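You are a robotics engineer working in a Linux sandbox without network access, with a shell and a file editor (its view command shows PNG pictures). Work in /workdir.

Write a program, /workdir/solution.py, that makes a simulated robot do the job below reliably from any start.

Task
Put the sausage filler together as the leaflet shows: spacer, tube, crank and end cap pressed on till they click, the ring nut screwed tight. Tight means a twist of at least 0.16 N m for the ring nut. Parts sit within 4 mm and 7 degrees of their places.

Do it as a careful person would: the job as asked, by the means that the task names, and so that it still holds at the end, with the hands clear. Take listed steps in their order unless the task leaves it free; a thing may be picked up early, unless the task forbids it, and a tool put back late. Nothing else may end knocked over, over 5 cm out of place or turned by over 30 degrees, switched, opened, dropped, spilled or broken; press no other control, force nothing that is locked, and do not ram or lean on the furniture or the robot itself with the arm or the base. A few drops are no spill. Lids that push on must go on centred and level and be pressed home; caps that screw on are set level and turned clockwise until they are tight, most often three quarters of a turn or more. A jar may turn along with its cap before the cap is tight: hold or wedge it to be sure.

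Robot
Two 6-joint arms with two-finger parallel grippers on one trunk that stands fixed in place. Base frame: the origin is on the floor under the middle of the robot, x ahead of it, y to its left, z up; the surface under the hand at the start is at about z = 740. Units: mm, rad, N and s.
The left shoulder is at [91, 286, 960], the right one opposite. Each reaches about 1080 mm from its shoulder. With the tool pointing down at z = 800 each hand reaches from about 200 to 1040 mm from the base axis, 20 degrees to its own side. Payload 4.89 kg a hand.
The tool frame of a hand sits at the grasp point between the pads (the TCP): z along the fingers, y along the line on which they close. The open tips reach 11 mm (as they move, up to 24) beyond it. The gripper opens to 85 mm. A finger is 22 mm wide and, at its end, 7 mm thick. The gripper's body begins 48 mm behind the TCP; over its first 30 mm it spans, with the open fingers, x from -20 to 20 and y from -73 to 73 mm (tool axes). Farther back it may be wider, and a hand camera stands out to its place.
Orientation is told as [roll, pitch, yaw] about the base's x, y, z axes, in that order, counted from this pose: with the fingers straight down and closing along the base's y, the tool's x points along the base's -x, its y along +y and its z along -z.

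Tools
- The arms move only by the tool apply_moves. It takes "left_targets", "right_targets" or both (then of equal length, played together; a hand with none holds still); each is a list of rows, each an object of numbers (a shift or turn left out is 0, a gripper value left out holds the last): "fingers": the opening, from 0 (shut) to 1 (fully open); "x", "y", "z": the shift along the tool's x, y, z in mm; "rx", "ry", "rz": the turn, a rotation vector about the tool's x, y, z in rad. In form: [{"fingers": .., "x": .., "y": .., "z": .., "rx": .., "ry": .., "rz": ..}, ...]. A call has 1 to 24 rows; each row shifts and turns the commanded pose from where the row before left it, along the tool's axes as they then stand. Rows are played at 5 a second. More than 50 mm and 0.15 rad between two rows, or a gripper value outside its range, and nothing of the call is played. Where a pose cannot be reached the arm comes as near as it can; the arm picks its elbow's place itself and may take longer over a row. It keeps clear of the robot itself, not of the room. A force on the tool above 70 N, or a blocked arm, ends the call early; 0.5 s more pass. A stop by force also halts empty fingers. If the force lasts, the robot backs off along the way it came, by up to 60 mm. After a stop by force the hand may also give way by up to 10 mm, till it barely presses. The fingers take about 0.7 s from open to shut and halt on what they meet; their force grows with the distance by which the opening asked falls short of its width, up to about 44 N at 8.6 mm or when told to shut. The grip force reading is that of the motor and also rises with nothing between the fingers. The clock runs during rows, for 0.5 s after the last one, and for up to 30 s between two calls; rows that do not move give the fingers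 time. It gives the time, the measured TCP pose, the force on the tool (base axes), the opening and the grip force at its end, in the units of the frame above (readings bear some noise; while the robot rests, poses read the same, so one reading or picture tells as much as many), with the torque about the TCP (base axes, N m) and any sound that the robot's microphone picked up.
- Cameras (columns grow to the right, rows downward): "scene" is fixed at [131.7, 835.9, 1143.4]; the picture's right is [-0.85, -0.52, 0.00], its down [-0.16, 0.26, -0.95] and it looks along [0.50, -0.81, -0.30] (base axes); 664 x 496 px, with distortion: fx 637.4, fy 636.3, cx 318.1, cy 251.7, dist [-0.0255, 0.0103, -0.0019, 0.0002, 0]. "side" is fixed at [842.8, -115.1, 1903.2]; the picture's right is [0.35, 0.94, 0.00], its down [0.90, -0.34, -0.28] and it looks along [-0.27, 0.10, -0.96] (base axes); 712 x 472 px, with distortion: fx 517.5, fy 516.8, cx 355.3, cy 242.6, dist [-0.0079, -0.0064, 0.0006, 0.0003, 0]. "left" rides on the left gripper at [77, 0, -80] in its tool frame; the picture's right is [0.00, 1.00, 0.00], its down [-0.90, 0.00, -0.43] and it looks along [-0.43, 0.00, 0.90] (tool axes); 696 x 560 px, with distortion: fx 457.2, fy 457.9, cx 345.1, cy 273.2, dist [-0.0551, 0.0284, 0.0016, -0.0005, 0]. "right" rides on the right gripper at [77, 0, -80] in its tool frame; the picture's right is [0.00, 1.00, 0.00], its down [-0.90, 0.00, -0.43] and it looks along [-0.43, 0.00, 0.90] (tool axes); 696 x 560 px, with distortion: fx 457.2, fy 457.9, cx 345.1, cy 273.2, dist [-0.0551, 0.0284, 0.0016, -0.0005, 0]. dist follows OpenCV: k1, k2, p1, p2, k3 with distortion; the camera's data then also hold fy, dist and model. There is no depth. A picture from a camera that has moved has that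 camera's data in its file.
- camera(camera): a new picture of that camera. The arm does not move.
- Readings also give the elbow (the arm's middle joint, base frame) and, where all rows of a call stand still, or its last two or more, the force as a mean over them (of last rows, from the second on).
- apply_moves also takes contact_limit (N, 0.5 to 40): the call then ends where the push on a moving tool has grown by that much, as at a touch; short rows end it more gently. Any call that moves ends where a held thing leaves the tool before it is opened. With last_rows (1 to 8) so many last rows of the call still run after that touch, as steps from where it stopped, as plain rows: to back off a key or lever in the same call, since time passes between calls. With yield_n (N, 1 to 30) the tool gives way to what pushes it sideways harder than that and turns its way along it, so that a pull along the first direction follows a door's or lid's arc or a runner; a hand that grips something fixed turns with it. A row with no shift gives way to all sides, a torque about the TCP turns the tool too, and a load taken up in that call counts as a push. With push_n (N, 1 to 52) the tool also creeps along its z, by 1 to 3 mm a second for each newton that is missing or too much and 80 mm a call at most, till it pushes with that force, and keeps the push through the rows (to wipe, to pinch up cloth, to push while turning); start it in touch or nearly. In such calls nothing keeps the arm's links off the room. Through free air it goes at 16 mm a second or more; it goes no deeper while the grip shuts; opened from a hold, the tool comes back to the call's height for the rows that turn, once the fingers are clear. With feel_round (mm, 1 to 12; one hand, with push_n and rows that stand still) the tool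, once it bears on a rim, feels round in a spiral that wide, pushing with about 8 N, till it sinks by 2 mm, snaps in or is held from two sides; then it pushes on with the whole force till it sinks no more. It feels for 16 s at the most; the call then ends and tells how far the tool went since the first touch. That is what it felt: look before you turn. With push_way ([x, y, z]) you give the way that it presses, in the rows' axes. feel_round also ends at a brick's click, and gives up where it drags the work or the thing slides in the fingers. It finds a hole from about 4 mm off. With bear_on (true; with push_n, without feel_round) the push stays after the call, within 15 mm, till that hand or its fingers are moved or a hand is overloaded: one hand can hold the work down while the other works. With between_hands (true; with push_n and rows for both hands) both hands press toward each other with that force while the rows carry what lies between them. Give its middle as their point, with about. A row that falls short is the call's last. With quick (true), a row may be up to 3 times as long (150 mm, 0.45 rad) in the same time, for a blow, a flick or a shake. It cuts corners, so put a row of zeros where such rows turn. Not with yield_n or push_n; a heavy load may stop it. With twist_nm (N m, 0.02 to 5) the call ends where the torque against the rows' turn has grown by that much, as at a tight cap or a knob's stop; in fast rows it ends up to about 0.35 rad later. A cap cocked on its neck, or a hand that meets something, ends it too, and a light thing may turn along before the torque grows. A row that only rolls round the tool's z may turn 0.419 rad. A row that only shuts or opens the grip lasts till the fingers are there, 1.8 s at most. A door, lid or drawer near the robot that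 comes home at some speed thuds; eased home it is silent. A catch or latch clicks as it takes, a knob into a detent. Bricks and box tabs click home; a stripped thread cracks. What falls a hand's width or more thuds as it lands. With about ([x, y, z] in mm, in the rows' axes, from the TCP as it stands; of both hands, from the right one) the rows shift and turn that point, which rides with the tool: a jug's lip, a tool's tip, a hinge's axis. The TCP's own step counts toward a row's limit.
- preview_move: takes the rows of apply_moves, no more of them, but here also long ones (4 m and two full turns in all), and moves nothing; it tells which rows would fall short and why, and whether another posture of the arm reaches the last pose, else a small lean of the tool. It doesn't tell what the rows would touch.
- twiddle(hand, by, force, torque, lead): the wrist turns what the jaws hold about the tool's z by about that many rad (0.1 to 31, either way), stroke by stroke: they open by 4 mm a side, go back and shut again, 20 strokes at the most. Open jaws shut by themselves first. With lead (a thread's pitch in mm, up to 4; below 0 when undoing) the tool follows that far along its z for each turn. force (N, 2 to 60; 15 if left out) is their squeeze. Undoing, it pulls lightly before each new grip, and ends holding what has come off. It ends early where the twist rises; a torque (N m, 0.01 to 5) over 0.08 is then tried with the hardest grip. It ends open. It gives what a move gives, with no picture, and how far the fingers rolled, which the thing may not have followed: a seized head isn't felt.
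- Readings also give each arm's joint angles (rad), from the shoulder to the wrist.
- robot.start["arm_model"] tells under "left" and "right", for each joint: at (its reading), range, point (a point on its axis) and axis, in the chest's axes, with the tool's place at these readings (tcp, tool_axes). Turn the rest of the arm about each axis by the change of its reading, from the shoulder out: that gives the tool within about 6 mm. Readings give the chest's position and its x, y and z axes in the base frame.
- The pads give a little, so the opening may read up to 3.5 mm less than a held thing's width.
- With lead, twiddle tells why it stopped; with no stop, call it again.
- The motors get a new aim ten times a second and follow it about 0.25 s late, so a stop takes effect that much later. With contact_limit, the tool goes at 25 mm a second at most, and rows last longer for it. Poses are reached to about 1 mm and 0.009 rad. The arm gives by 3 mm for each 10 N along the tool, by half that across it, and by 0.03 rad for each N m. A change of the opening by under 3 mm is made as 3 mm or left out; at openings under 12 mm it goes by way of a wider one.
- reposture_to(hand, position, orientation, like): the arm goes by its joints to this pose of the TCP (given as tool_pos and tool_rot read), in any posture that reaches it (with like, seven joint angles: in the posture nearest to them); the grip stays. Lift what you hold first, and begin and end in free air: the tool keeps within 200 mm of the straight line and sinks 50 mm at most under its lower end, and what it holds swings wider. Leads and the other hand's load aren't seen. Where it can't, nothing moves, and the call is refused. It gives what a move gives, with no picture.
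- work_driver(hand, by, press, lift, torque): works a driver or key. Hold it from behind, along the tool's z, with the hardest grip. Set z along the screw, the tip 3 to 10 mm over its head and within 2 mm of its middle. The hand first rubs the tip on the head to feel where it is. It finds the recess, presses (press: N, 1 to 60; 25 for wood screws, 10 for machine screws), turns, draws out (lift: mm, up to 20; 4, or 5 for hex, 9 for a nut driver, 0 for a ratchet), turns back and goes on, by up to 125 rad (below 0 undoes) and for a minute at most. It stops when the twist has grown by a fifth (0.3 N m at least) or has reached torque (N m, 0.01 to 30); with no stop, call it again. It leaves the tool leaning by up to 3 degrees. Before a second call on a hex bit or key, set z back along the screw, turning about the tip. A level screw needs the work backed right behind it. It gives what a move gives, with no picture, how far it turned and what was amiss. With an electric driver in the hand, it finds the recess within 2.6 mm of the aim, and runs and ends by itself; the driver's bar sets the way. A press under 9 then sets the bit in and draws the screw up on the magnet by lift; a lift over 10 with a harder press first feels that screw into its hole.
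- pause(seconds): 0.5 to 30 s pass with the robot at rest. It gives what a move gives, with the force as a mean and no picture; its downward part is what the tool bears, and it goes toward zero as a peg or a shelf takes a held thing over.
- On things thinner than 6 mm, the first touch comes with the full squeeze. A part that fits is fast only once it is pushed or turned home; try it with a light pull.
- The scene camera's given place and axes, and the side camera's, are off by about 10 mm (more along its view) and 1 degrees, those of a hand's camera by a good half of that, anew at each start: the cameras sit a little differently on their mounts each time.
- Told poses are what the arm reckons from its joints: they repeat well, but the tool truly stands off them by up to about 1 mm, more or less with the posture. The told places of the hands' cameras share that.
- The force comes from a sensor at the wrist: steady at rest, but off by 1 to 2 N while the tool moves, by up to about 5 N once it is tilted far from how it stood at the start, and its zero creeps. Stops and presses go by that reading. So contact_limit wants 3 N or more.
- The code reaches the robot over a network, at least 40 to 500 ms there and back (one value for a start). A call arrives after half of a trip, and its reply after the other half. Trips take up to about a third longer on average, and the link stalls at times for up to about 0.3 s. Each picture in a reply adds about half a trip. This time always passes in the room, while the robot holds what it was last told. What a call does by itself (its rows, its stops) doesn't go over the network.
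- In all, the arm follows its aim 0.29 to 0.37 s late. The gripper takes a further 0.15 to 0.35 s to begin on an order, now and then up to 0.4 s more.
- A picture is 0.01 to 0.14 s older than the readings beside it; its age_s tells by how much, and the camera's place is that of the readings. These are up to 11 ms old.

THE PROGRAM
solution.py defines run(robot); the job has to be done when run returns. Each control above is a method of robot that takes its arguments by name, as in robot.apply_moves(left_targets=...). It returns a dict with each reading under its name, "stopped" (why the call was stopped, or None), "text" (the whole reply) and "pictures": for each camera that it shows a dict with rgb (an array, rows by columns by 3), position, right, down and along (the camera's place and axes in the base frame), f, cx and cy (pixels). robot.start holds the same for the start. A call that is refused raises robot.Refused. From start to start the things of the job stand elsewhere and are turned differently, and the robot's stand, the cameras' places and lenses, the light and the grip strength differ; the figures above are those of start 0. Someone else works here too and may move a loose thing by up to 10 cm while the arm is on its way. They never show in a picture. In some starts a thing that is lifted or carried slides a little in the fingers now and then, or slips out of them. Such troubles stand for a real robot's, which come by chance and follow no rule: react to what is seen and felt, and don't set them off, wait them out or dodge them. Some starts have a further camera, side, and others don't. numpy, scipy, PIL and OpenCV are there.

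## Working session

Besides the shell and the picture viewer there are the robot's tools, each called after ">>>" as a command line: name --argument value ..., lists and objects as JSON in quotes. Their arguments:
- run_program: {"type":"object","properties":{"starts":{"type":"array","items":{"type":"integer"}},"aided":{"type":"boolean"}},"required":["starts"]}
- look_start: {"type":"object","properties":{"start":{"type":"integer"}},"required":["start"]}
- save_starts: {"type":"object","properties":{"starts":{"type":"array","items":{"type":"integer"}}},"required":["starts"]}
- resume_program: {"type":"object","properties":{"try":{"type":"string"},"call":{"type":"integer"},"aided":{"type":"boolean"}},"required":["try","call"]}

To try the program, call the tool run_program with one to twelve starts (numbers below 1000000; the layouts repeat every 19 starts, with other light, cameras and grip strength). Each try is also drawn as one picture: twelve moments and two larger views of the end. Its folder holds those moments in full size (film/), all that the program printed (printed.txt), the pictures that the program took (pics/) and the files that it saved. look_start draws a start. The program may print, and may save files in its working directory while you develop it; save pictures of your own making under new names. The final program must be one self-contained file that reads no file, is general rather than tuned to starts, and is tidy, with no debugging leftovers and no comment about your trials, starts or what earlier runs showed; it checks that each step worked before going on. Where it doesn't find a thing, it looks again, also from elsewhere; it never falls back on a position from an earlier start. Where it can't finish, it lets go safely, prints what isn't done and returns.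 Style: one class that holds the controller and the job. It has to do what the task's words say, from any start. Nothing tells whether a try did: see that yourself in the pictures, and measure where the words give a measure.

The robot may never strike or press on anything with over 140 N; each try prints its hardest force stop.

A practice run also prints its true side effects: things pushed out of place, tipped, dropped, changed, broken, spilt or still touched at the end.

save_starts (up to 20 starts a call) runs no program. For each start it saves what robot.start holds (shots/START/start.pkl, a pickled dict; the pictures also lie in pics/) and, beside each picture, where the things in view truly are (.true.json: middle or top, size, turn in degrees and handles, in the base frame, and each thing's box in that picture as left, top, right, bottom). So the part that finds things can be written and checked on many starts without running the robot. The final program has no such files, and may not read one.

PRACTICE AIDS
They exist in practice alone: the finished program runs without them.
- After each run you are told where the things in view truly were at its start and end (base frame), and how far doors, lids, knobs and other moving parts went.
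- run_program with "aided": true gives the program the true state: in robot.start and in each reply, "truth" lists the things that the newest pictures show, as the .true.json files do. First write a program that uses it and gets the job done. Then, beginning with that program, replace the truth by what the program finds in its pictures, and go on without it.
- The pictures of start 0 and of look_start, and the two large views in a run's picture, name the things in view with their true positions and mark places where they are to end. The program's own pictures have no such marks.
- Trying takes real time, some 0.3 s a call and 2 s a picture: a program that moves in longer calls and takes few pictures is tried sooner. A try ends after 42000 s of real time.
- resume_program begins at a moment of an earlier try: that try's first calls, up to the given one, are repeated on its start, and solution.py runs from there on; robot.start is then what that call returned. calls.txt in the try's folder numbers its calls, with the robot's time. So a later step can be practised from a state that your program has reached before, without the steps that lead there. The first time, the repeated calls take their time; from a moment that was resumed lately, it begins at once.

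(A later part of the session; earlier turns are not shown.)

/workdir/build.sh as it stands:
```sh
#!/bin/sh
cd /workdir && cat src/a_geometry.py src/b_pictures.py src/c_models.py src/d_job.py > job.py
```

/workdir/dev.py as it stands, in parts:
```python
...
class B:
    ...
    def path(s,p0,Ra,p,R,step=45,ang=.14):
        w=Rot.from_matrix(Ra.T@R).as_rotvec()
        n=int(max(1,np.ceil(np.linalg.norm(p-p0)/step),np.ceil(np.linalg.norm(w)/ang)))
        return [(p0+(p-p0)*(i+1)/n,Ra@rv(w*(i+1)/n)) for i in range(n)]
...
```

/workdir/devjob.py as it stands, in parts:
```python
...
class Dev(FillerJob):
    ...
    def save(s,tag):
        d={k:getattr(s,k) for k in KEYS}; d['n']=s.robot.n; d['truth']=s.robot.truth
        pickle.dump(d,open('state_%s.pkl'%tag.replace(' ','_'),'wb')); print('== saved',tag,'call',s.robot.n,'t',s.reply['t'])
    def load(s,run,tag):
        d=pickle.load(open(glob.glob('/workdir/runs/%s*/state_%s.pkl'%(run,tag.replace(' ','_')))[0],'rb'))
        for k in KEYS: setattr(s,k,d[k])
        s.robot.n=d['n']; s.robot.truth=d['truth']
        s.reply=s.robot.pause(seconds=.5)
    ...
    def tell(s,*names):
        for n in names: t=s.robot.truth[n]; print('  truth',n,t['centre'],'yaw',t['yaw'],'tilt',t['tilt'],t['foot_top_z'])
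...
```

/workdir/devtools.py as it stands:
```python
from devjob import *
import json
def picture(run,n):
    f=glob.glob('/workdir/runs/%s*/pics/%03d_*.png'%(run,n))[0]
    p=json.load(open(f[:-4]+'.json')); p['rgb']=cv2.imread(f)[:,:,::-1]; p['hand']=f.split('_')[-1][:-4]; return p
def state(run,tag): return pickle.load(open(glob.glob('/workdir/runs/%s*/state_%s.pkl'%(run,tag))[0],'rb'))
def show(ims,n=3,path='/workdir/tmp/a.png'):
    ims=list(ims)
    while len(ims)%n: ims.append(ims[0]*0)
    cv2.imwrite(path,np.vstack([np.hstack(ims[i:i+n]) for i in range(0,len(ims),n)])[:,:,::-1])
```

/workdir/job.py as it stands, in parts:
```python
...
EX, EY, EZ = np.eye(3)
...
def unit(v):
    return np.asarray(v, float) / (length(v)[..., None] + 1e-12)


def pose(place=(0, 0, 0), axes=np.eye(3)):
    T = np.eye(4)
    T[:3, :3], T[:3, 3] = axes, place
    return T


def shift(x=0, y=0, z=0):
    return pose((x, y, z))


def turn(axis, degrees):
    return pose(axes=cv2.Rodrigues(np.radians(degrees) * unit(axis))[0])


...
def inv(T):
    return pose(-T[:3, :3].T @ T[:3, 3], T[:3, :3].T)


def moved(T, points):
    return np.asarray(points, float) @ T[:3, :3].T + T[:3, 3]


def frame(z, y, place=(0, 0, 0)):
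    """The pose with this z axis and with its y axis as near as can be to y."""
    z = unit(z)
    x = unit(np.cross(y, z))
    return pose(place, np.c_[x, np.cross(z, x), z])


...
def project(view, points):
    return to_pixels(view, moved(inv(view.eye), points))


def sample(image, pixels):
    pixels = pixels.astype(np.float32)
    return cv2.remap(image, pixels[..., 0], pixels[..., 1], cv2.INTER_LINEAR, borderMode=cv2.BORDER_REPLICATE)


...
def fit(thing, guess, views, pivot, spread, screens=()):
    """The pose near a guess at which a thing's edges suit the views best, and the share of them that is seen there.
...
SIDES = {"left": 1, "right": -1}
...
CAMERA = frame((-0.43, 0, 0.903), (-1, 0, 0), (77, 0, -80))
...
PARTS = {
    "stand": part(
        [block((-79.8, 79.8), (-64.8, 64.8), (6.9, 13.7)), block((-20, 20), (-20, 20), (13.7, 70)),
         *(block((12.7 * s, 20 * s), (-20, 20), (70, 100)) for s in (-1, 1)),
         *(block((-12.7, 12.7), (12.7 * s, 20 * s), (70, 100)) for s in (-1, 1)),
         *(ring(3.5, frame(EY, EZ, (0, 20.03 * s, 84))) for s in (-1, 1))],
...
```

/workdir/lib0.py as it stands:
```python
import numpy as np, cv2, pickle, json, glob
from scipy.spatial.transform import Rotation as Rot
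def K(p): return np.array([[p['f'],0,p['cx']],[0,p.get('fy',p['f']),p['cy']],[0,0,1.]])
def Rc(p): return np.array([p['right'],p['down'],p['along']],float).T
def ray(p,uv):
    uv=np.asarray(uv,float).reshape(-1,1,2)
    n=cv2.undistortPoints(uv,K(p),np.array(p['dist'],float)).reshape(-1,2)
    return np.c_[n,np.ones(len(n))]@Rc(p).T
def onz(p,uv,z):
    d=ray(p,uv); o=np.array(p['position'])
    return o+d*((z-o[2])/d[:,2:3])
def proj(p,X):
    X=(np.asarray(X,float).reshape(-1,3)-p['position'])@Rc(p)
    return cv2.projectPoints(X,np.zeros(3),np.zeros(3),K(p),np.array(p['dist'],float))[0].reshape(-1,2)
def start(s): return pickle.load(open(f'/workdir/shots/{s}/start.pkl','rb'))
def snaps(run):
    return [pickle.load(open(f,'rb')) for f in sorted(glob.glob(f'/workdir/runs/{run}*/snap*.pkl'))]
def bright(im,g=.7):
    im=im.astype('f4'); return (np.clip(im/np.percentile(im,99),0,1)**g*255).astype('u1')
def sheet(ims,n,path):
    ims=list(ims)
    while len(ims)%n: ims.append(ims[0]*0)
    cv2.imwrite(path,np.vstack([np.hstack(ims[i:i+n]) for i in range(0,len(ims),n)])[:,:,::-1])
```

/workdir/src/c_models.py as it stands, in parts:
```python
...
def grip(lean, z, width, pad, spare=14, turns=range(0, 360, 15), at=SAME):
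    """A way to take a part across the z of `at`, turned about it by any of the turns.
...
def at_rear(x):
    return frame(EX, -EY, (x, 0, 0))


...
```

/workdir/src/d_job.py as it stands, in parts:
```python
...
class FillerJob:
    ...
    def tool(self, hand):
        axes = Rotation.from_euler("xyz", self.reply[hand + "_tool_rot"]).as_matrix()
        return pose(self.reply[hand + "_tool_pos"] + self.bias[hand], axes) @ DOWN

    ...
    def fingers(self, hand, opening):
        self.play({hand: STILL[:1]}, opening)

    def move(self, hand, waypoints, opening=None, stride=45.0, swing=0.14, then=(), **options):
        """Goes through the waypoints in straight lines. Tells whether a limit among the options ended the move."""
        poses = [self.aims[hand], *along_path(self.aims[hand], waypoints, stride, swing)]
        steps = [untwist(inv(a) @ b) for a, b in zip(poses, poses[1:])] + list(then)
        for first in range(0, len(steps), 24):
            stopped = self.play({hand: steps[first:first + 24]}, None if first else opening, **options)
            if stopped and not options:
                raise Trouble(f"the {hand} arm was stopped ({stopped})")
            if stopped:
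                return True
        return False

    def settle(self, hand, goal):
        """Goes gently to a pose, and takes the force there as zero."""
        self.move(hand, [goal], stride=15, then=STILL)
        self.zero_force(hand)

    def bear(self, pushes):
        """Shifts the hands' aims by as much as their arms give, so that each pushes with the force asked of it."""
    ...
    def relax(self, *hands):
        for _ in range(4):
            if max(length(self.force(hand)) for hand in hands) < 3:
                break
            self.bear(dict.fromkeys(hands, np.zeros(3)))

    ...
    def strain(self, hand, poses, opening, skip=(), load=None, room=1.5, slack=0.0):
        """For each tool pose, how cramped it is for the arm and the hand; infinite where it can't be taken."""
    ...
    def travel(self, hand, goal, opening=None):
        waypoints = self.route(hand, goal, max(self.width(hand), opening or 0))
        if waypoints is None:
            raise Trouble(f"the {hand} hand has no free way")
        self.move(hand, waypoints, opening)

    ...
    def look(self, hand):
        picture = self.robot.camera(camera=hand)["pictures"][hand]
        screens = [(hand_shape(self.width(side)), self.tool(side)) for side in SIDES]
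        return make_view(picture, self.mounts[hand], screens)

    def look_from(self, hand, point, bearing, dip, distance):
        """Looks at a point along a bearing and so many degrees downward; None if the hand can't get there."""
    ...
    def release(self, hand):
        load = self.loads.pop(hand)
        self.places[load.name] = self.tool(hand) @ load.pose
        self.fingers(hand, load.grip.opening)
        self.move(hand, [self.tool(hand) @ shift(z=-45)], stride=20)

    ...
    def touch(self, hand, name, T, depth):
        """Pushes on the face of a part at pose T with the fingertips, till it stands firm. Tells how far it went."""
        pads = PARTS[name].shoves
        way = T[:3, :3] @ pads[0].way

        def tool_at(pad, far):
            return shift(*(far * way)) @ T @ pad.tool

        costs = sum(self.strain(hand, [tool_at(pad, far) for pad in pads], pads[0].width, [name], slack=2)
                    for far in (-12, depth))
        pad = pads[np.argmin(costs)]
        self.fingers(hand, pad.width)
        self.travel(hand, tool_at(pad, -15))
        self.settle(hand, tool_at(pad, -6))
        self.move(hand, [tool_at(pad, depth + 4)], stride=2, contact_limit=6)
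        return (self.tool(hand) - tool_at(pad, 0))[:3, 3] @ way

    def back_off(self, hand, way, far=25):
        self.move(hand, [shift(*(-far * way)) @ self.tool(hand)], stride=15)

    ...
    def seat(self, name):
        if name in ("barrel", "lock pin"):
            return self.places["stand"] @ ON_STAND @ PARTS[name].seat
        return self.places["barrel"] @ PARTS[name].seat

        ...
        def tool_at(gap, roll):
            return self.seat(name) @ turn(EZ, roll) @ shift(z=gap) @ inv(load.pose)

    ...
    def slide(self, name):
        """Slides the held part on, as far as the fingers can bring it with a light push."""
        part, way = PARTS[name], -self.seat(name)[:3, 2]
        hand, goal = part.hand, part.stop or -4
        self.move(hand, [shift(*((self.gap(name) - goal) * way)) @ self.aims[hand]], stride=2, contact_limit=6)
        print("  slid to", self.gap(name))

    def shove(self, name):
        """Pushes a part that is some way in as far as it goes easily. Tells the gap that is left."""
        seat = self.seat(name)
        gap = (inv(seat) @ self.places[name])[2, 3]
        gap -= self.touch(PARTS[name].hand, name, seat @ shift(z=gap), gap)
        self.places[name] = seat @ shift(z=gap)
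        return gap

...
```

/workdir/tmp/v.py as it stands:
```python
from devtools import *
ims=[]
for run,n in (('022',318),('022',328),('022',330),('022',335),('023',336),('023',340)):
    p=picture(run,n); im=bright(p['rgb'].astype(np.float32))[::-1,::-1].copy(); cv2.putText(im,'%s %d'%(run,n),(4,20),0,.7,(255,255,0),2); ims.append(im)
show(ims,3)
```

View /workdir/tmp/a.png

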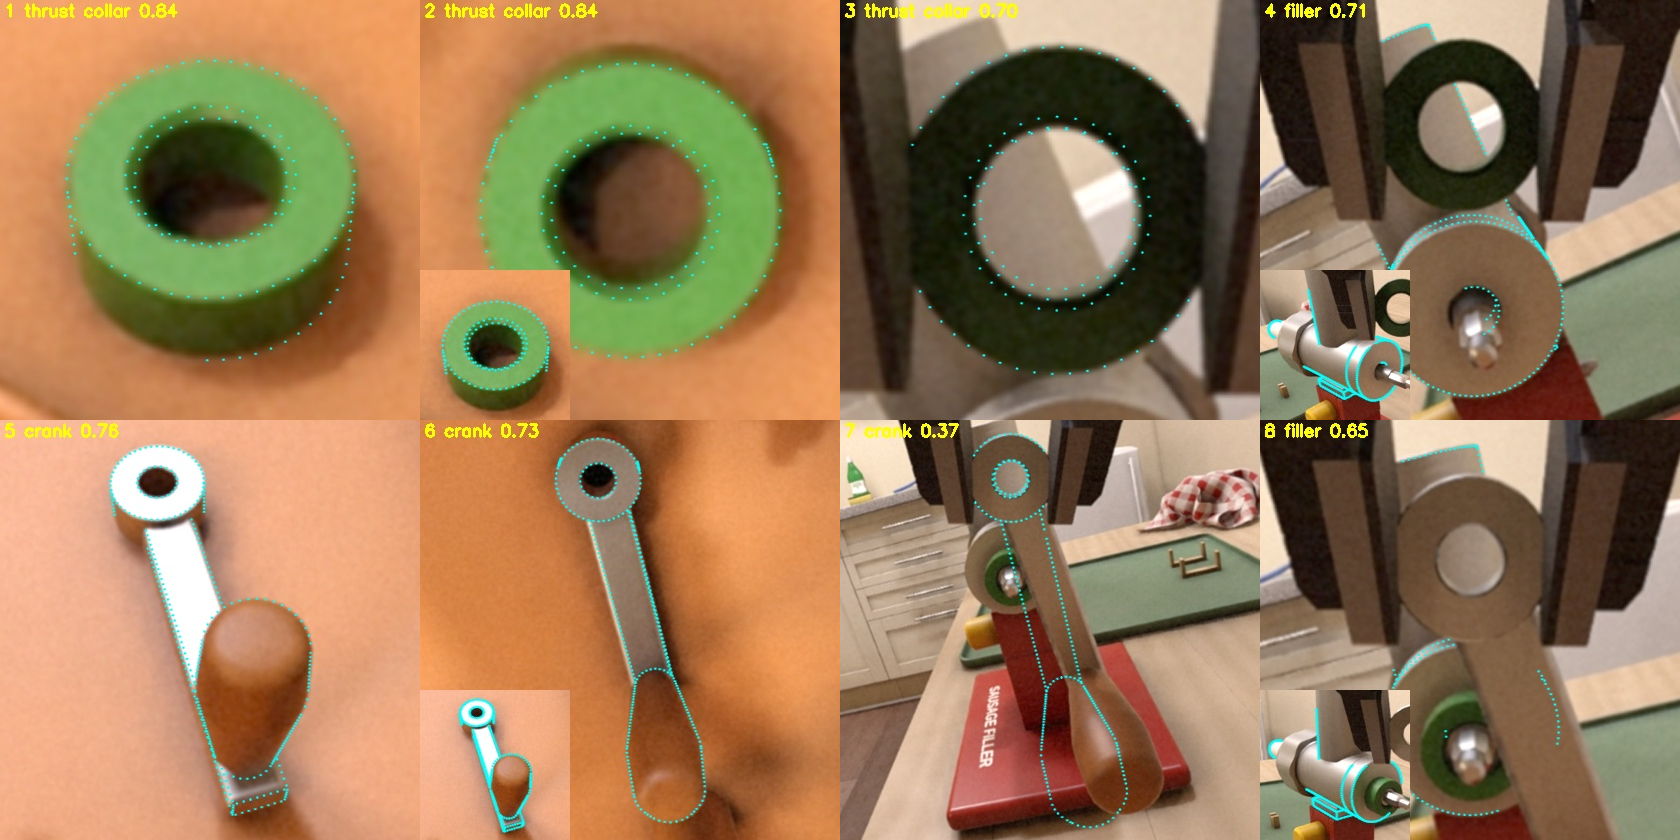

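```bash
cd /workdir; cat > py <<'E'
#!/bin/sh
PYTHONPATH=/workdir:$PYTHONPATH exec python "$@"
E
chmod +x py; ./py tmp/v.py
```

```text
(no output)
```

View /workdir/tmp/a.png

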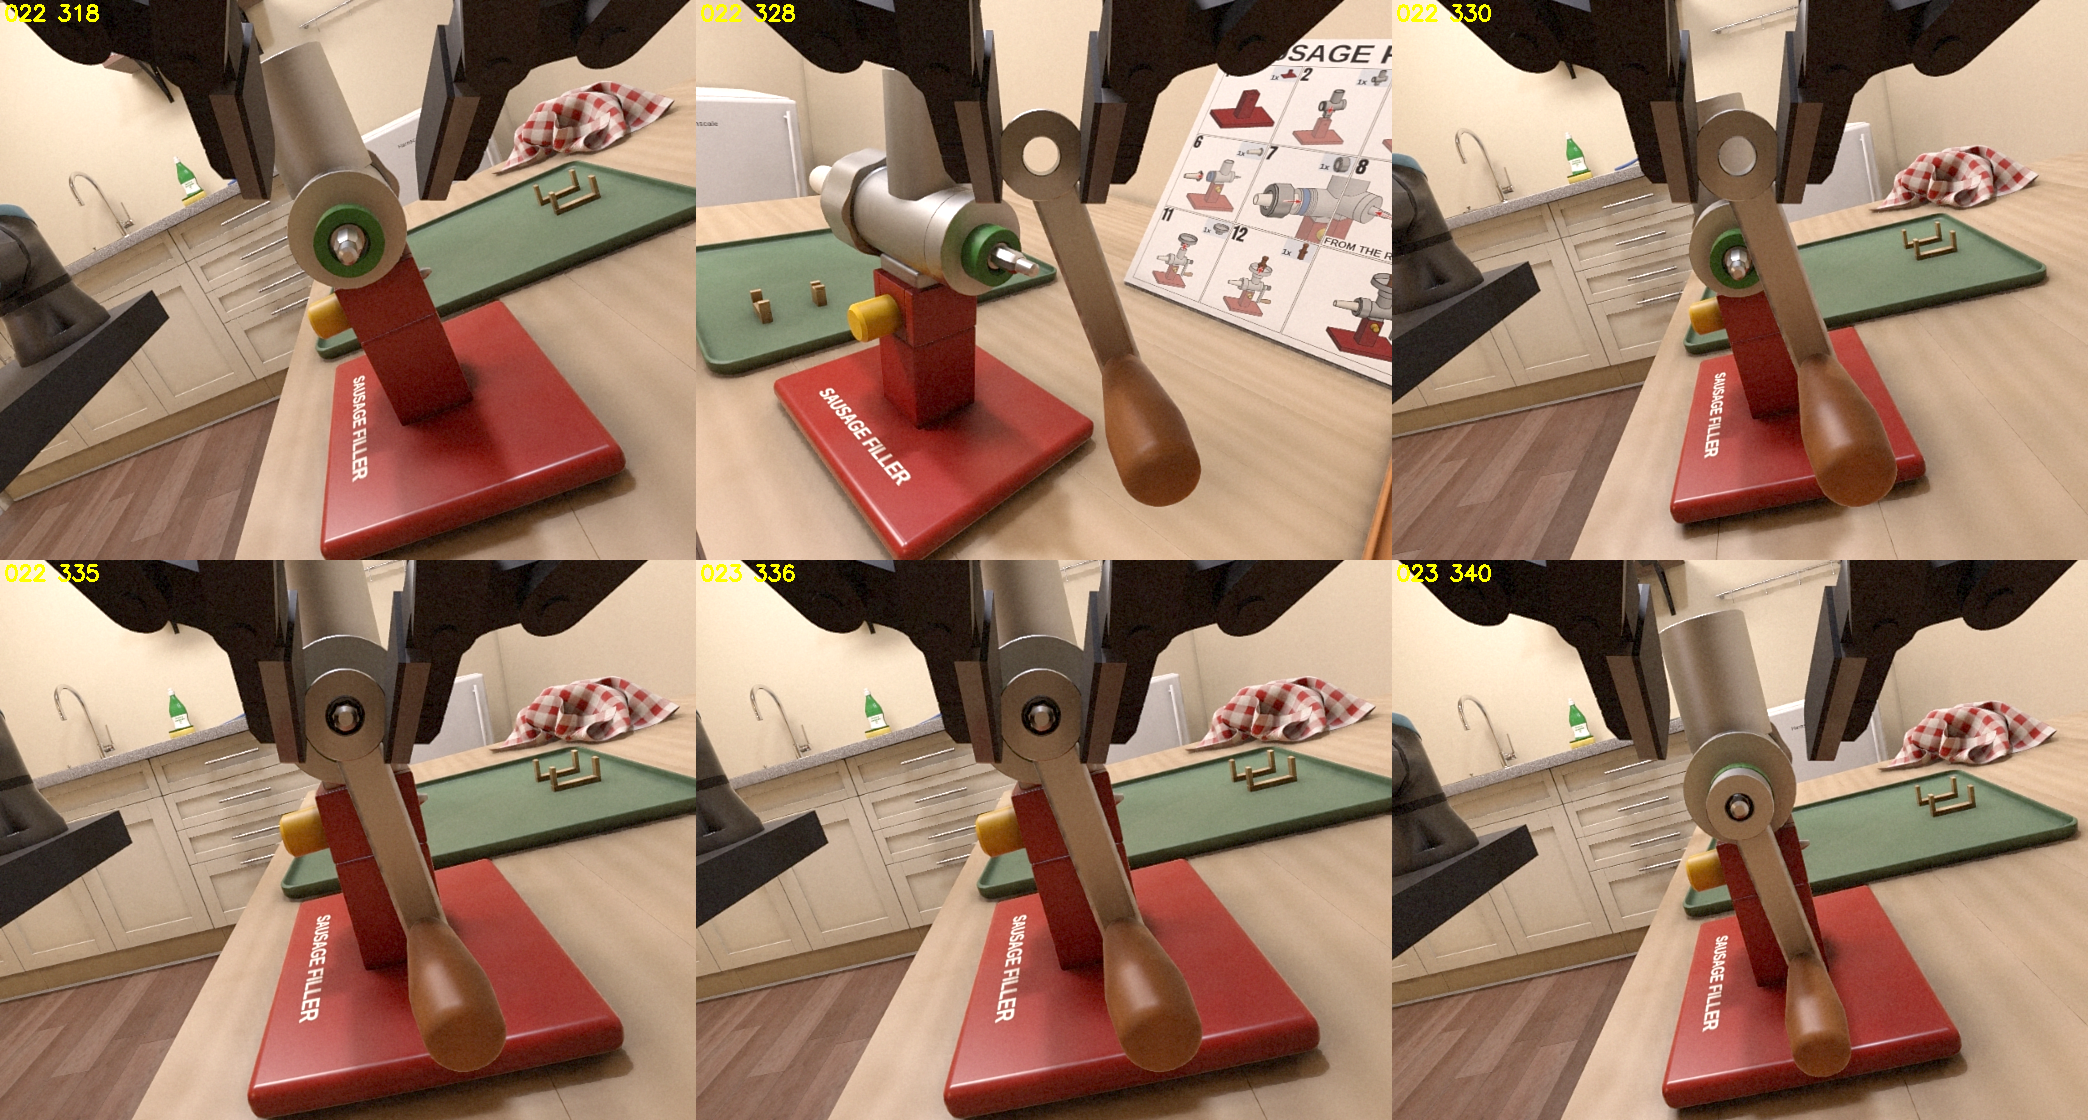

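```bash
cd /workdir; cat > solution.py <<'E'
import sys; sys.path.insert(0,'/workdir')
from devjob import *
def run(robot):
    j=Dev(robot); j.load('022','thrust collar')
    B=j.places['barrel']
    def top(tag):
        p=moved(B,(58,0,0))
        eye=shift(*p)@turn(EZ,0)@turn(EY,35)@frame(EX,EZ)@shift(z=-165)
        j.move('right',[shift(y=-40,z=60)@j.tool('right')],85)
        j.travel('right',eye@inv(CAMERA),85)
        v=j.look('right'); pickle.dump((v,B),open(tag+'.pkl','wb')); j.tell('auger','barrel','thrust collar')
    top('a')
    # push the tip
    PARTS['end cap'].shoves=grip(44,0,0,(-8,2),0)
    T=B@at_rear(76.5)
    j.robot.loud=True
    print('went',j.touch('right','end cap',T,3))
    way=-T[:3,2]
    j.bear({'right':15*way}); j.bear({'right':15*way}); j.relax('right'); j.back_off('right',way)
    j.robot.loud=False
    top('b')
    # pull it back
    g=grip(44,2,6,(-8,3),14)
    T=B@at_rear(69)
    c=j.strain('right',[T@q.tool for q in g],20,slack=2); q=g[np.argmin(c)]
    j.travel('right',shift(*(-25*way))@T@q.tool,20)
    j.robot.loud=True
    j.settle('right',T@q.tool); j.fingers('right',0)
    j.move('right',[shift(*(-7*way))@j.aims['right']],stride=1,contact_limit=8)
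    j.fingers('right',20); j.back_off('right',way)
    j.robot.loud=False
    top('c'); j.save('pulled')
E
```

```text
(no output)
```

>>> resume_program --try "022_start8" --call 268 --aided true

```text
start 8: the program crashed; ended at 593 s after 2 calls; force stops 0; side effects: none; picture: runs/024_start8/film.png
truly, at the start (base frame, mm): filler stand middle [673.0, -73.0, 790.0], turned -164.0 degrees; filler barrel middle [797.0, -324.0, 807.0], turned -87.0 degrees; lock pin middle [605.0, 164.0, 763.0], turned -93.0 degrees; feed auger middle [805.0, 206.0, 767.0], turned -3.0 degrees; thrust collar middle [572.0, -363.0, 749.0], turned -102.0 degrees; feed hopper middle [796.0, -463.0, 768.0], turned -162.0 degrees; meat pusher middle [686.0, -462.0, 789.0], turned 125.0 degrees; star spacer middle [687.0, 289.0, 752.0], turned -37.0 degrees; sausage tube middle [703.0, 155.0, 782.0], turned -93.0 degrees; ring nut middle [575.0, 291.0, 759.0], turned -175.0 degrees; hand crank middle [683.0, -359.0, 774.0], turned -89.0 degrees; end cap middle [647.0, -562.0, 749.0], turned 48.0 degrees; green tray middle [701.0, 220.0, 754.0], turned -93.0 degrees; orange tray middle [708.0, -382.0, 755.0], turned -89.0 degrees
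truly, at the end (base frame, mm): filler stand middle [618.0, -29.0, 790.0], turned -90.0 degrees; filler barrel middle [618.0, -33.0, 875.0], turned 92.0 degrees; lock pin middle [611.0, -29.0, 823.0], turned -90.0 degrees; feed auger middle [619.0, -45.0, 867.0], turned 2.0 degrees; thrust collar middle [619.0, -82.0, 866.0], turned 1.0 degrees; feed hopper middle [796.0, -463.0, 768.0], turned -162.0 degrees; meat pusher middle [686.0, -462.0, 789.0], turned 125.0 degrees; star spacer middle [617.0, 14.0, 868.0], turned -179.0 degrees; sausage tube middle [616.0, 52.0, 868.0], turned -179.0 degrees; ring nut middle [617.0, 14.0, 868.0], turned 1.0 degrees; hand crank middle [683.0, -359.0, 774.0], turned -89.0 degrees; end cap middle [647.0, -562.0, 749.0], turned 48.0 degrees; orange tray middle [708.0, -382.0, 755.0], turned -89.0 degrees; sausage filler leaflet middle [1002.0, -181.0, 873.0], turned -90.0 degrees; green tray middle [700.0, 220.0, 754.0], turned -93.0 degrees
Traceback (most recent call last):
  File "solution.py", line 12, in run
    top('a')
    ~~~^^^^^
  File "solution.py", line 10, in top
    j.travel('right',eye@inv(CAMERA),85)
    ~~~~~~~~^^^^^^^^^^^^^^^^^^^^^^^^^^^^
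  File "/workdir/job.py", line 688, in travel
    raise Trouble(f"the {hand} hand has no free way")
job.Trouble: the right hand has no free way
```

```bash
cd /workdir; python - <<'E'
s=open('solution.py').read()
a=s.index("        eye=shift"); b=s.index("        v=j.look('right');")
s=s[:a]+"""        j.move('right',[shift(y=-30,z=40)@j.tool('right')],85)
        for b,d,r in ((90,88,180),(60,85,190),(30,80,190),(90,80,210),(0,80,220)):
            v=j.look_from('right',p,b,d,r)
            if v: print(b,d,r); break
"""+s[b:].replace("v=j.look('right'); ","")
open('solution.py','w').write(s)
E
```

```text
(no output)
```

>>> resume_program --try "022_start8" --call 268 --aided true

```text
start 8: the program crashed; ended at 600 s after 6 calls; force stops 0; side effects: none; picture: runs/025_start8/film.png
truly, at the start (base frame, mm): filler stand middle [673.0, -73.0, 790.0], turned -164.0 degrees; filler barrel middle [797.0, -324.0, 807.0], turned -87.0 degrees; lock pin middle [605.0, 164.0, 763.0], turned -93.0 degrees; feed auger middle [805.0, 206.0, 767.0], turned -3.0 degrees; thrust collar middle [572.0, -363.0, 749.0], turned -102.0 degrees; feed hopper middle [796.0, -463.0, 768.0], turned -162.0 degrees; meat pusher middle [686.0, -462.0, 789.0], turned 125.0 degrees; star spacer middle [687.0, 289.0, 752.0], turned -37.0 degrees; sausage tube middle [703.0, 155.0, 782.0], turned -93.0 degrees; ring nut middle [575.0, 291.0, 759.0], turned -175.0 degrees; hand crank middle [683.0, -359.0, 774.0], turned -89.0 degrees; end cap middle [647.0, -562.0, 749.0], turned 48.0 degrees; green tray middle [701.0, 220.0, 754.0], turned -93.0 degrees; orange tray middle [708.0, -382.0, 755.0], turned -89.0 degrees
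truly, at the end (base frame, mm): filler stand middle [618.0, -29.0, 790.0], turned -90.0 degrees; filler barrel middle [618.0, -33.0, 875.0], turned 91.0 degrees; lock pin middle [611.0, -29.0, 823.0], turned -90.0 degrees; feed auger middle [619.0, -45.0, 867.0], turned 0.0 degrees; thrust collar middle [619.0, -82.0, 866.0], turned 0.0 degrees; feed hopper middle [796.0, -463.0, 768.0], turned -162.0 degrees; meat pusher middle [686.0, -462.0, 789.0], turned 125.0 degrees; sausage tube middle [618.0, 52.0, 868.0], turned -180.0 degrees; ring nut middle [618.0, 15.0, 868.0], turned 0.0 degrees; green tray middle [700.0, 220.0, 754.0], turned -93.0 degrees; orange tray middle [708.0, -382.0, 755.0], turned -89.0 degrees; sausage filler leaflet middle [1002.0, -181.0, 873.0], turned -90.0 degrees
90 88 180
  truth auger [619.0, -45.0, 867.0] yaw 2.0 tilt 90 [850.0, 884.0]
  truth barrel [618.0, -33.0, 875.0] yaw 92.0 tilt 90 [811.0, 938.0]
  truth thrust collar [619.0, -82.0, 866.0] yaw 1.0 tilt 90 [848.0, 884.0]
  #273 t598.7 r 1  [620.7, -60.1, 946.6] F [-1.58, -4.82, 3.91] T [0.01, -0.07, 0.02] w 0.0  
  #274 t600.2 r 14  [620.6, -62.2, 994.9] F [0.5, 0.6, -0.8] T [-0.11, 0.04, -0.05] w 0.0 stopped in row 3 (right hand): the held thing left the tool 
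Traceback (most recent call last):
  File "solution.py", line 18, in run
    print('went',j.touch('right','end cap',T,3))
                 ~~~~~~~^^^^^^^^^^^^^^^^^^^^^^^
  File "/workdir/job.py", line 852, in touch
    self.travel(hand, tool_at(pad, -15))
    ~~~~~~~~~~~^^^^^^^^^^^^^^^^^^^^^^^^^
  File "/workdir/job.py", line 689, in travel
    self.move(hand, waypoints, opening)
    ~~~~~~~~~^^^^^^^^^^^^^^^^^^^^^^^^^^
  File "/workdir/job.py", line 613, in move
    raise Trouble(f"the {hand} arm was stopped ({stopped})")
job.Trouble: the right arm was stopped (stopped in row 3 (right hand): the held thing left the tool; the commanded pose is now the measured one)
```

```bash
cd /workdir; cat > tmp/v.py <<'E'
from devtools import *
import sys
ims=[]
for f in sys.argv[1:]:
    v,B=pickle.load(open(f,'rb'))
    # rectify onto the plane through the axis that faces the camera
    e=moved(inv(B),v.eye[:3,3]); n=unit([0,e[1],e[2]]); u=np.cross(n,EX)
    k=16; xs=np.arange(30,100,1/k); ys=np.arange(-16,16,1/k)
    P=xs[None,:,None]*EX+ys[:,None,None]*u
    im=sample(bright(v.image),project(v,moved(B,P))).copy()
    for x in range(30,100):
        cv2.line(im,((x-30)*k,0),((x-30)*k,25 if x%5==0 else 10),(255,255,0),1)
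        if x%5==0: cv2.putText(im,str(x),((x-30)*k-8,42),0,.5,(255,255,0),1)
    ims.append(im); print(e)
show(ims,1)
E
./py tmp/v.py runs/025_start8/a.pkl
```

```text
[ 68.67   0.15 182.43]
```

View /workdir/tmp/a.png

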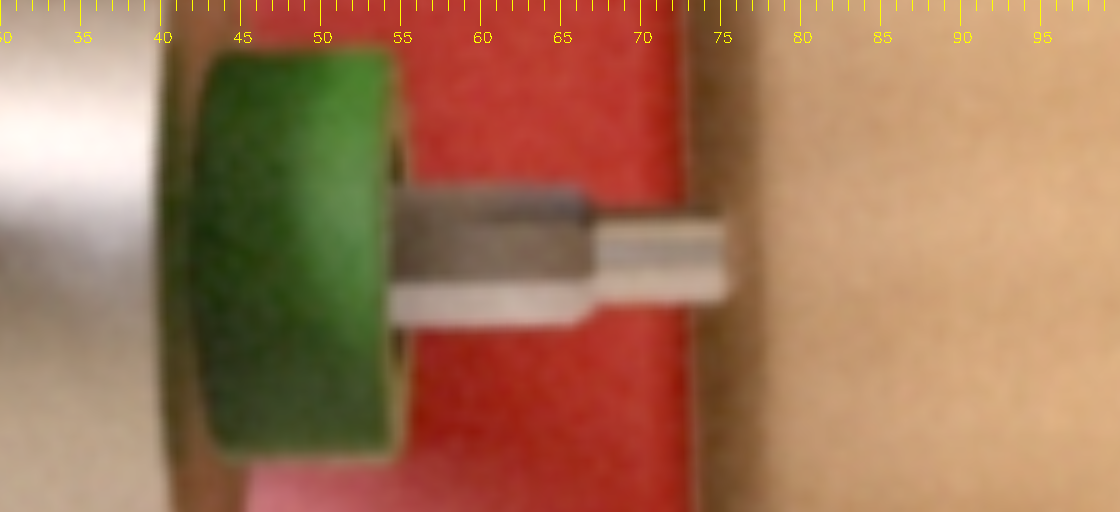

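```bash
cd /workdir; python - <<'E'
s=open('src/d_job.py').read()
s=s.replace("""        self.fingers(hand, pad.width)
        self.travel(hand, tool_at(pad, -15))
""","""        self.travel(hand, tool_at(pad, -15) @ shift(z=-40))
        self.fingers(hand, pad.width)
        self.move(hand, [tool_at(pad, -15)])
""")
s=s.replace("""            if stopped and not options:
                raise""","""            if stopped and "left the tool" in stopped and hand not in self.loads:
                return self.move(hand, waypoints[-1:], None, stride, swing, then, **options)
            if stopped and not options:
                raise""")
open('src/d_job.py','w').write(s)
E
./build.sh
```

```text
(no output)
```

>>> resume_program --try "022_start8" --call 268 --aided true

```text
start 8: the program ran to its end; ended at 643 s after 26 calls; force stops 0; side effects: none; picture: runs/026_start8/film.png
truly, at the start (base frame, mm): filler stand middle [673.0, -73.0, 790.0], turned -164.0 degrees; filler barrel middle [797.0, -324.0, 807.0], turned -87.0 degrees; lock pin middle [605.0, 164.0, 763.0], turned -93.0 degrees; feed auger middle [805.0, 206.0, 767.0], turned -3.0 degrees; thrust collar middle [572.0, -363.0, 749.0], turned -102.0 degrees; feed hopper middle [796.0, -463.0, 768.0], turned -162.0 degrees; meat pusher middle [686.0, -462.0, 789.0], turned 125.0 degrees; star spacer middle [687.0, 289.0, 752.0], turned -37.0 degrees; sausage tube middle [703.0, 155.0, 782.0], turned -93.0 degrees; ring nut middle [575.0, 291.0, 759.0], turned -175.0 degrees; hand crank middle [683.0, -359.0, 774.0], turned -89.0 degrees; end cap middle [647.0, -562.0, 749.0], turned 48.0 degrees; green tray middle [701.0, 220.0, 754.0], turned -93.0 degrees; orange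 tray middle [708.0, -382.0, 755.0], turned -89.0 degrees
truly, at the end (base frame, mm): filler stand middle [618.0, -29.0, 790.0], turned -90.0 degrees; filler barrel middle [618.0, -34.0, 875.0], turned -94.0 degrees; lock pin middle [611.0, -29.0, 823.0], turned -90.0 degrees; feed auger middle [618.0, -49.0, 867.0], turned 179.0 degrees; thrust collar middle [619.0, -86.0, 866.0], turned 1.0 degrees; feed hopper middle [796.0, -463.0, 768.0], turned -162.0 degrees; meat pusher middle [686.0, -462.0, 789.0], turned 125.0 degrees; sausage tube middle [617.0, 51.0, 868.0], turned -179.0 degrees; ring nut middle [618.0, 13.0, 868.0], turned 1.0 degrees; green tray middle [700.0, 220.0, 754.0], turned -93.0 degrees; orange tray middle [708.0, -382.0, 755.0], turned -89.0 degrees; sausage filler leaflet middle [1002.0, -181.0, 873.0], turned -90.0 degrees
90 88 180
  truth auger [619.0, -45.0, 867.0] yaw 2.0 tilt 90 [850.0, 884.0]
  truth barrel [618.0, -33.0, 875.0] yaw 92.0 tilt 90 [811.0, 938.0]
  truth thrust collar [619.0, -82.0, 866.0] yaw 1.0 tilt 90 [848.0, 884.0]
  #273 t599.8 r 11  [621.8, -174.7, 905.6] F [-0.8, -0.6, 0.7] T [0.07, -0.05, -0.04] w 85.1  
  #274 t601.8 r 1  [621.8, -174.6, 905.5] F [-0.68, -0.48, 0.74] T [0.03, -0.05, -0.03] w 0.0  
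  #275 t603.0 r 1  [621.2, -146.0, 877.4] F [-1.3, -1.6, -0.1] T [0.23, -0.11, -0.08] w 0.0  
  #276 t604.8 r 4  [621.2, -137.1, 877.4] F [-0.42, -1.54, 0.41] T [0.18, 0.0, 0.01] w 0.0  
  #277 t606.5 r 7 {'contact_limit': 6} [620.9, -132.9, 878.2] F [-0.9, -1.4, 1.2] T [0.11, -0.05, -0.06] w 0.0 stopped in row 5 (right hand): CONTACT 
went -1.7426327505004005
  #278 t608.6 r 6  [620.7, -132.7, 878.3] F [-1.16, -8.22, 3.61] T [0.1, -0.08, -0.06] w 0.0  
  #279 t610.8 r 6  [621.1, -132.2, 878.7] F [-1.48, -11.62, 5.1] T [0.08, -0.06, -0.05] w 0.0  
  #280 t612.9 r 6  [620.4, -131.7, 879.2] F [-0.84, -4.13, 2.3] T [0.15, -0.1, -0.1] w 0.0  
  #281 t615.0 r 6  [620.3, -131.4, 879.6] F [-0.67, -3.72, 1.65] T [0.12, -0.05, -0.05] w 0.0  
  #282 t616.4 r 2  [621.0, -156.4, 879.1] F [-0.2, -0.3, 1.0] T [-0.01, 0.01, 0.02] w 0.0  
90 88 180
  truth auger [618.0, -45.0, 867.0] yaw 1.0 tilt 90 [850.0, 884.0]
  truth barrel [618.0, -33.0, 875.0] yaw 91.0 tilt 90 [811.0, 938.0]
  truth thrust collar [619.0, -82.0, 866.0] yaw 1.0 tilt 90 [848.0, 884.0]
  #287 t629.3 r 5  [625.4, -124.9, 876.1] F [-1.31, -1.44, 0.58] T [0.11, -0.11, -0.2] w 20.3  
  #288 t631.0 r 1  [625.4, -125.0, 876.1] F [-1.52, -1.61, 0.56] T [0.12, -0.1, -0.19] w 6.1  
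  #289 t633.7 r 7 {'contact_limit': 8} [625.3, -128.7, 875.7] F [-1.2, 0.0, 0.8] T [0.03, -0.03, -0.08] w 6.1 stopped in row 7 (right hand): CONTACT 
  #290 t635.2 r 1  [625.3, -128.6, 875.9] F [-0.42, -0.77, 0.77] T [0.07, 0.0, -0.03] w 20.0  
  #291 t636.5 r 2  [626.0, -153.6, 876.6] F [-1.3, -1.0, 0.7] T [0.05, -0.09, -0.13] w 20.0  
90 88 180
  truth auger [618.0, -49.0, 867.0] yaw 179.0 tilt 90 [850.0, 884.0]
  truth barrel [618.0, -34.0, 875.0] yaw -94.0 tilt 90 [811.0, 938.0]
  truth thrust collar [619.0, -86.0, 866.0] yaw 1.0 tilt 90 [848.0, 884.0]
== saved pulled call 294 t 642.0
```

```bash
cd /workdir; ./py tmp/v.py runs/026_start8/{a,b,c}.pkl
```

```text
[ 68.77   0.17 182.52]
[ 71.27   0.19 182.81]
[ 69.96  -0.06 182.11]
```

View /workdir/tmp/a.png

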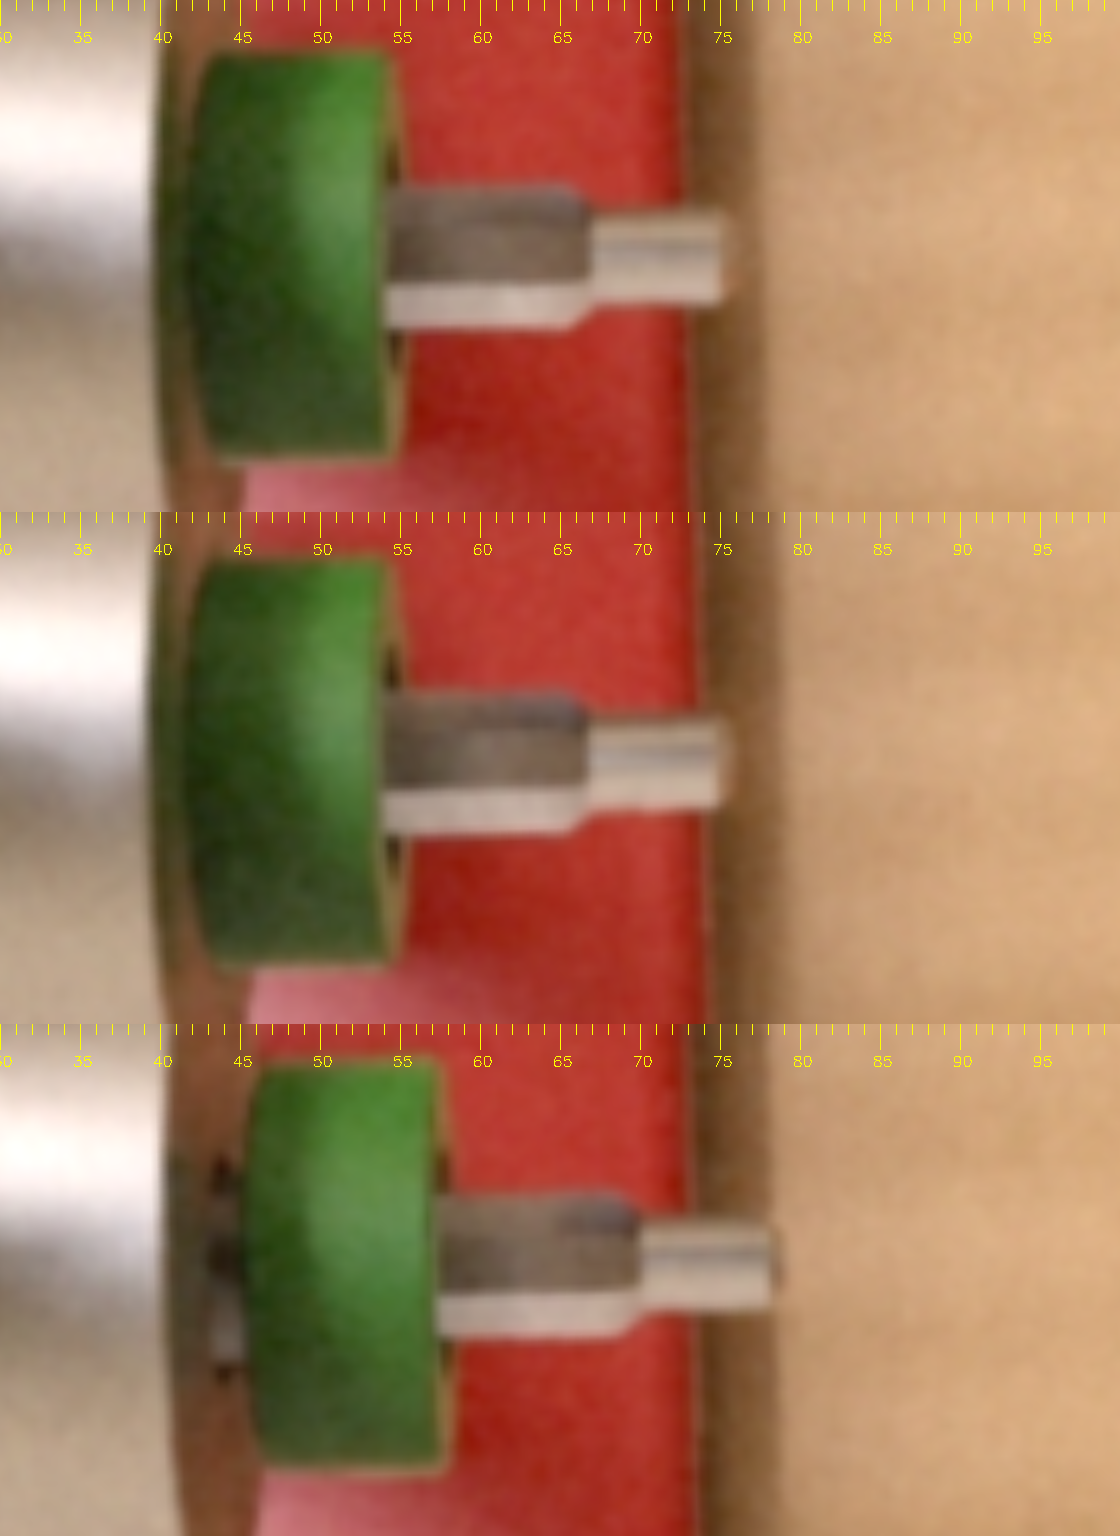

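```bash
cd /workdir; cat > solution.py <<'E'
import sys; sys.path.insert(0,'/workdir')
from devjob import *
def top(j,tag,hand='right'):
    B=j.places['barrel']; p=moved(B,(62,0,0))
    for b,d,r in ((90,88,200),(60,85,200),(30,80,200),(90,80,210),(0,80,220)):
        v=j.look_from(hand,p,b,d,r)
        if v: break
    pickle.dump((v,B),open(tag+'.pkl','wb')); j.tell('auger','barrel','thrust collar','crank')
def run(robot):
    j=Dev(robot); j.load('022','offered crank')
    n='crank'; load=j.loads['right']; v=j.look('right'); tool=v.told@inv(CAMERA)
    fs=[job.fit(PARTS[n],tool@load.pose@turn(EZ,a),[v],tool@load.pose@shift(z=6),(1,1,1,1.5,1.5,3)) for a in (-12,-6,0,6,12)]
    f=max(fs,key=lambda f:f.share); load.pose=inv(tool)@f.pose
    j.settle('right',j.seat(n)@shift(z=27)@inv(load.pose))
    j.robot.loud=True
    j.slide(n); j.look('right'); j.tell(n,'auger'); j.save('slid')
    way=-j.seat(n)[:3,2]
    j.touch('left','ring nut',j.places['ring nut'],0)
    for push in (14,20,24):
        j.bear({'right':push*way,'left':-.85*push*way})
    j.relax(*SIDES); j.release('right'); j.look('right'); j.tell(n,'auger')
    j.places[n]=j.seat(n)@shift(z=0.5); print('gap',j.shove(n))
    for push in (14,25,37,44,50,55):
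        if j.clicked: break
        j.bear({'right':push*way,'left':-.85*push*way})
    j.relax(*SIDES); j.back_off('right',way); j.back_off('left',-way)
    j.robot.loud=False
    top(j,'a'); j.save('pressed')
E
```

```text
(no output)
```

>>> resume_program --try "022_start8" --call 282 --aided true

```text
start 8: the program ran to its end; ended at 691 s after 39 calls; force stops 0; side effects: none; picture: runs/027_start8/film.png
truly, at the start (base frame, mm): filler stand middle [673.0, -73.0, 790.0], turned -164.0 degrees; filler barrel middle [797.0, -324.0, 807.0], turned -87.0 degrees; lock pin middle [605.0, 164.0, 763.0], turned -93.0 degrees; feed auger middle [805.0, 206.0, 767.0], turned -3.0 degrees; thrust collar middle [572.0, -363.0, 749.0], turned -102.0 degrees; feed hopper middle [796.0, -463.0, 768.0], turned -162.0 degrees; meat pusher middle [686.0, -462.0, 789.0], turned 125.0 degrees; star spacer middle [687.0, 289.0, 752.0], turned -37.0 degrees; sausage tube middle [703.0, 155.0, 782.0], turned -93.0 degrees; ring nut middle [575.0, 291.0, 759.0], turned -175.0 degrees; hand crank middle [683.0, -359.0, 774.0], turned -89.0 degrees; end cap middle [647.0, -562.0, 749.0], turned 48.0 degrees; green tray middle [701.0, 220.0, 754.0], turned -93.0 degrees; orange tray middle [708.0, -382.0, 755.0], turned -89.0 degrees
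truly, at the end (base frame, mm): filler stand middle [618.0, -29.0, 790.0], turned -90.0 degrees; filler barrel middle [618.0, -33.0, 875.0], turned -90.0 degrees; lock pin middle [611.0, -29.0, 823.0], turned -90.0 degrees; feed auger middle [619.0, -45.0, 867.0], turned 7.0 degrees; thrust collar middle [620.0, -82.0, 866.0], turned 2.0 degrees; feed hopper middle [796.0, -463.0, 768.0], turned -162.0 degrees; meat pusher middle [686.0, -462.0, 789.0], turned 125.0 degrees; sausage tube middle [615.0, 52.0, 868.0], turned -178.0 degrees; ring nut middle [617.0, 14.0, 868.0], turned 2.0 degrees; hand crank middle [621.0, -118.0, 830.0], turned 58.0 degrees; end cap middle [647.0, -562.0, 749.0], turned 48.0 degrees; green tray middle [700.0, 220.0, 754.0], turned -93.0 degrees; orange tray middle [708.0, -382.0, 755.0], turned -89.0 degrees; sausage filler leaflet middle [1002.0, -181.0, 873.0], turned -90.0 degrees
8, -0.14] w 37.1  
  #307 t663.9 r 6  [625.3, -125.5, 875.6] F [0.3, -9.14, 2.56] T [0.1, -0.16, -0.2] w 13.1  
  #308 t666.0 l 6  [618.3, 52.0, 877.1] F [-1.97, 13.49, 0.21] T [-0.08, -0.11, -0.22] w 37.6  
  #308 t666.0 r 6  [625.7, -125.1, 875.7] F [-1.42, -20.49, 5.15] T [0.07, -0.13, -0.11] w 13.1  
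  #309 t668.1 l 6  [618.5, 51.9, 877.0] F [-2.09, 22.57, 2.3] T [-0.04, -0.09, -0.29] w 38.1  
  #309 t668.1 r 6  [625.5, -124.9, 875.8] F [1.27, -27.84, 4.31] T [0.02, -0.13, -0.09] w 13.1  
  #310 t670.2 l 6  [618.6, 52.0, 876.9] F [-2.72, 31.83, 2.16] T [-0.01, -0.1, -0.34] w 35.2  
  #310 t670.2 r 6  [625.6, -124.7, 875.9] F [-0.33, -39.34, 3.95] T [-0.06, -0.1, 0.01] w 13.6  
  #311 t672.4 l 6  [618.5, 51.9, 877.1] F [-1.47, 37.69, -0.18] T [0.11, -0.1, -0.42] w 35.2  
  #311 t672.4 r 6  [625.5, -124.6, 876.0] F [1.97, -46.71, 3.01] T [-0.1, -0.13, -0.02] w 13.6  
  #312 t674.5 l 6  [618.3, 51.8, 877.2] F [-1.18, 43.33, -0.64] T [0.16, -0.13, -0.4] w 35.5  
  #312 t674.5 r 6  [625.6, -124.5, 876.0] F [0.45, -52.94, 3.24] T [-0.21, -0.14, 0.08] w 13.6  
  #313 t676.6 l 6  [617.8, 52.4, 877.2] F [0.5, 14.95, -7.31] T [0.12, -0.21, -0.13] w 34.4  
  #313 t676.6 r 6  [625.8, -125.0, 876.3] F [-0.11, -21.48, -2.23] T [-0.05, -0.16, -0.1] w 13.1  
  #314 t678.8 l 6  [617.5, 52.4, 878.1] F [0.46, 6.0, -6.28] T [-0.01, -0.14, -0.11] w 33.9  
  #314 t678.8 r 6  [625.6, -125.3, 876.6] F [-0.67, -10.59, -2.27] T [0.04, -0.14, -0.15] w 13.1  
  #315 t680.9 l 6  [617.7, 52.5, 878.5] F [-0.36, 2.43, -4.55] T [-0.07, -0.14, -0.1] w 33.9  
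  #315 t680.9 r 6  [625.6, -125.6, 877.3] F [-1.19, -5.29, -0.9] T [0.05, -0.17, -0.19] w 13.1  
  #316 t683.0 l 6  [617.8, 52.7, 878.4] F [-0.17, -0.22, -3.06] T [-0.15, -0.15, -0.06] w 33.9  
  #316 t683.0 r 6  [625.6, -125.5, 877.4] F [-1.19, -4.91, -0.42] T [0.11, -0.14, -0.17] w 13.1  
  #317 t684.1 r 2  [626.2, -149.9, 877.7] F [-0.4, -1.1, -0.3] T [0.16, 0.04, -0.06] w 13.1 stopped in row 2 (left hand): the held thing left the tool 
  #318 t685.3 r 1  [626.2, -150.1, 877.7] F [-0.4, -0.8, -0.3] T [0.14, 0.04, -0.05] w 13.1  
  #319 t686.6 l 2  [617.1, 78.1, 878.6] F [0.0, -1.7, -2.4] T [-0.1, -0.12, -0.08] w 37.1  
  truth auger [619.0, -45.0, 867.0] yaw 7.0 tilt 90 [850.0, 884.0]
  truth barrel [618.0, -33.0, 875.0] yaw -90.0 tilt 90 [811.0, 938.0]
  truth thrust collar [620.0, -82.0, 866.0] yaw 2.0 tilt 90 [848.0, 884.0]
  truth crank [621.0, -118.0, 830.0] yaw 58.0 tilt 90 [782.0, 879.0]
== saved pressed call 321 t 690.0
```

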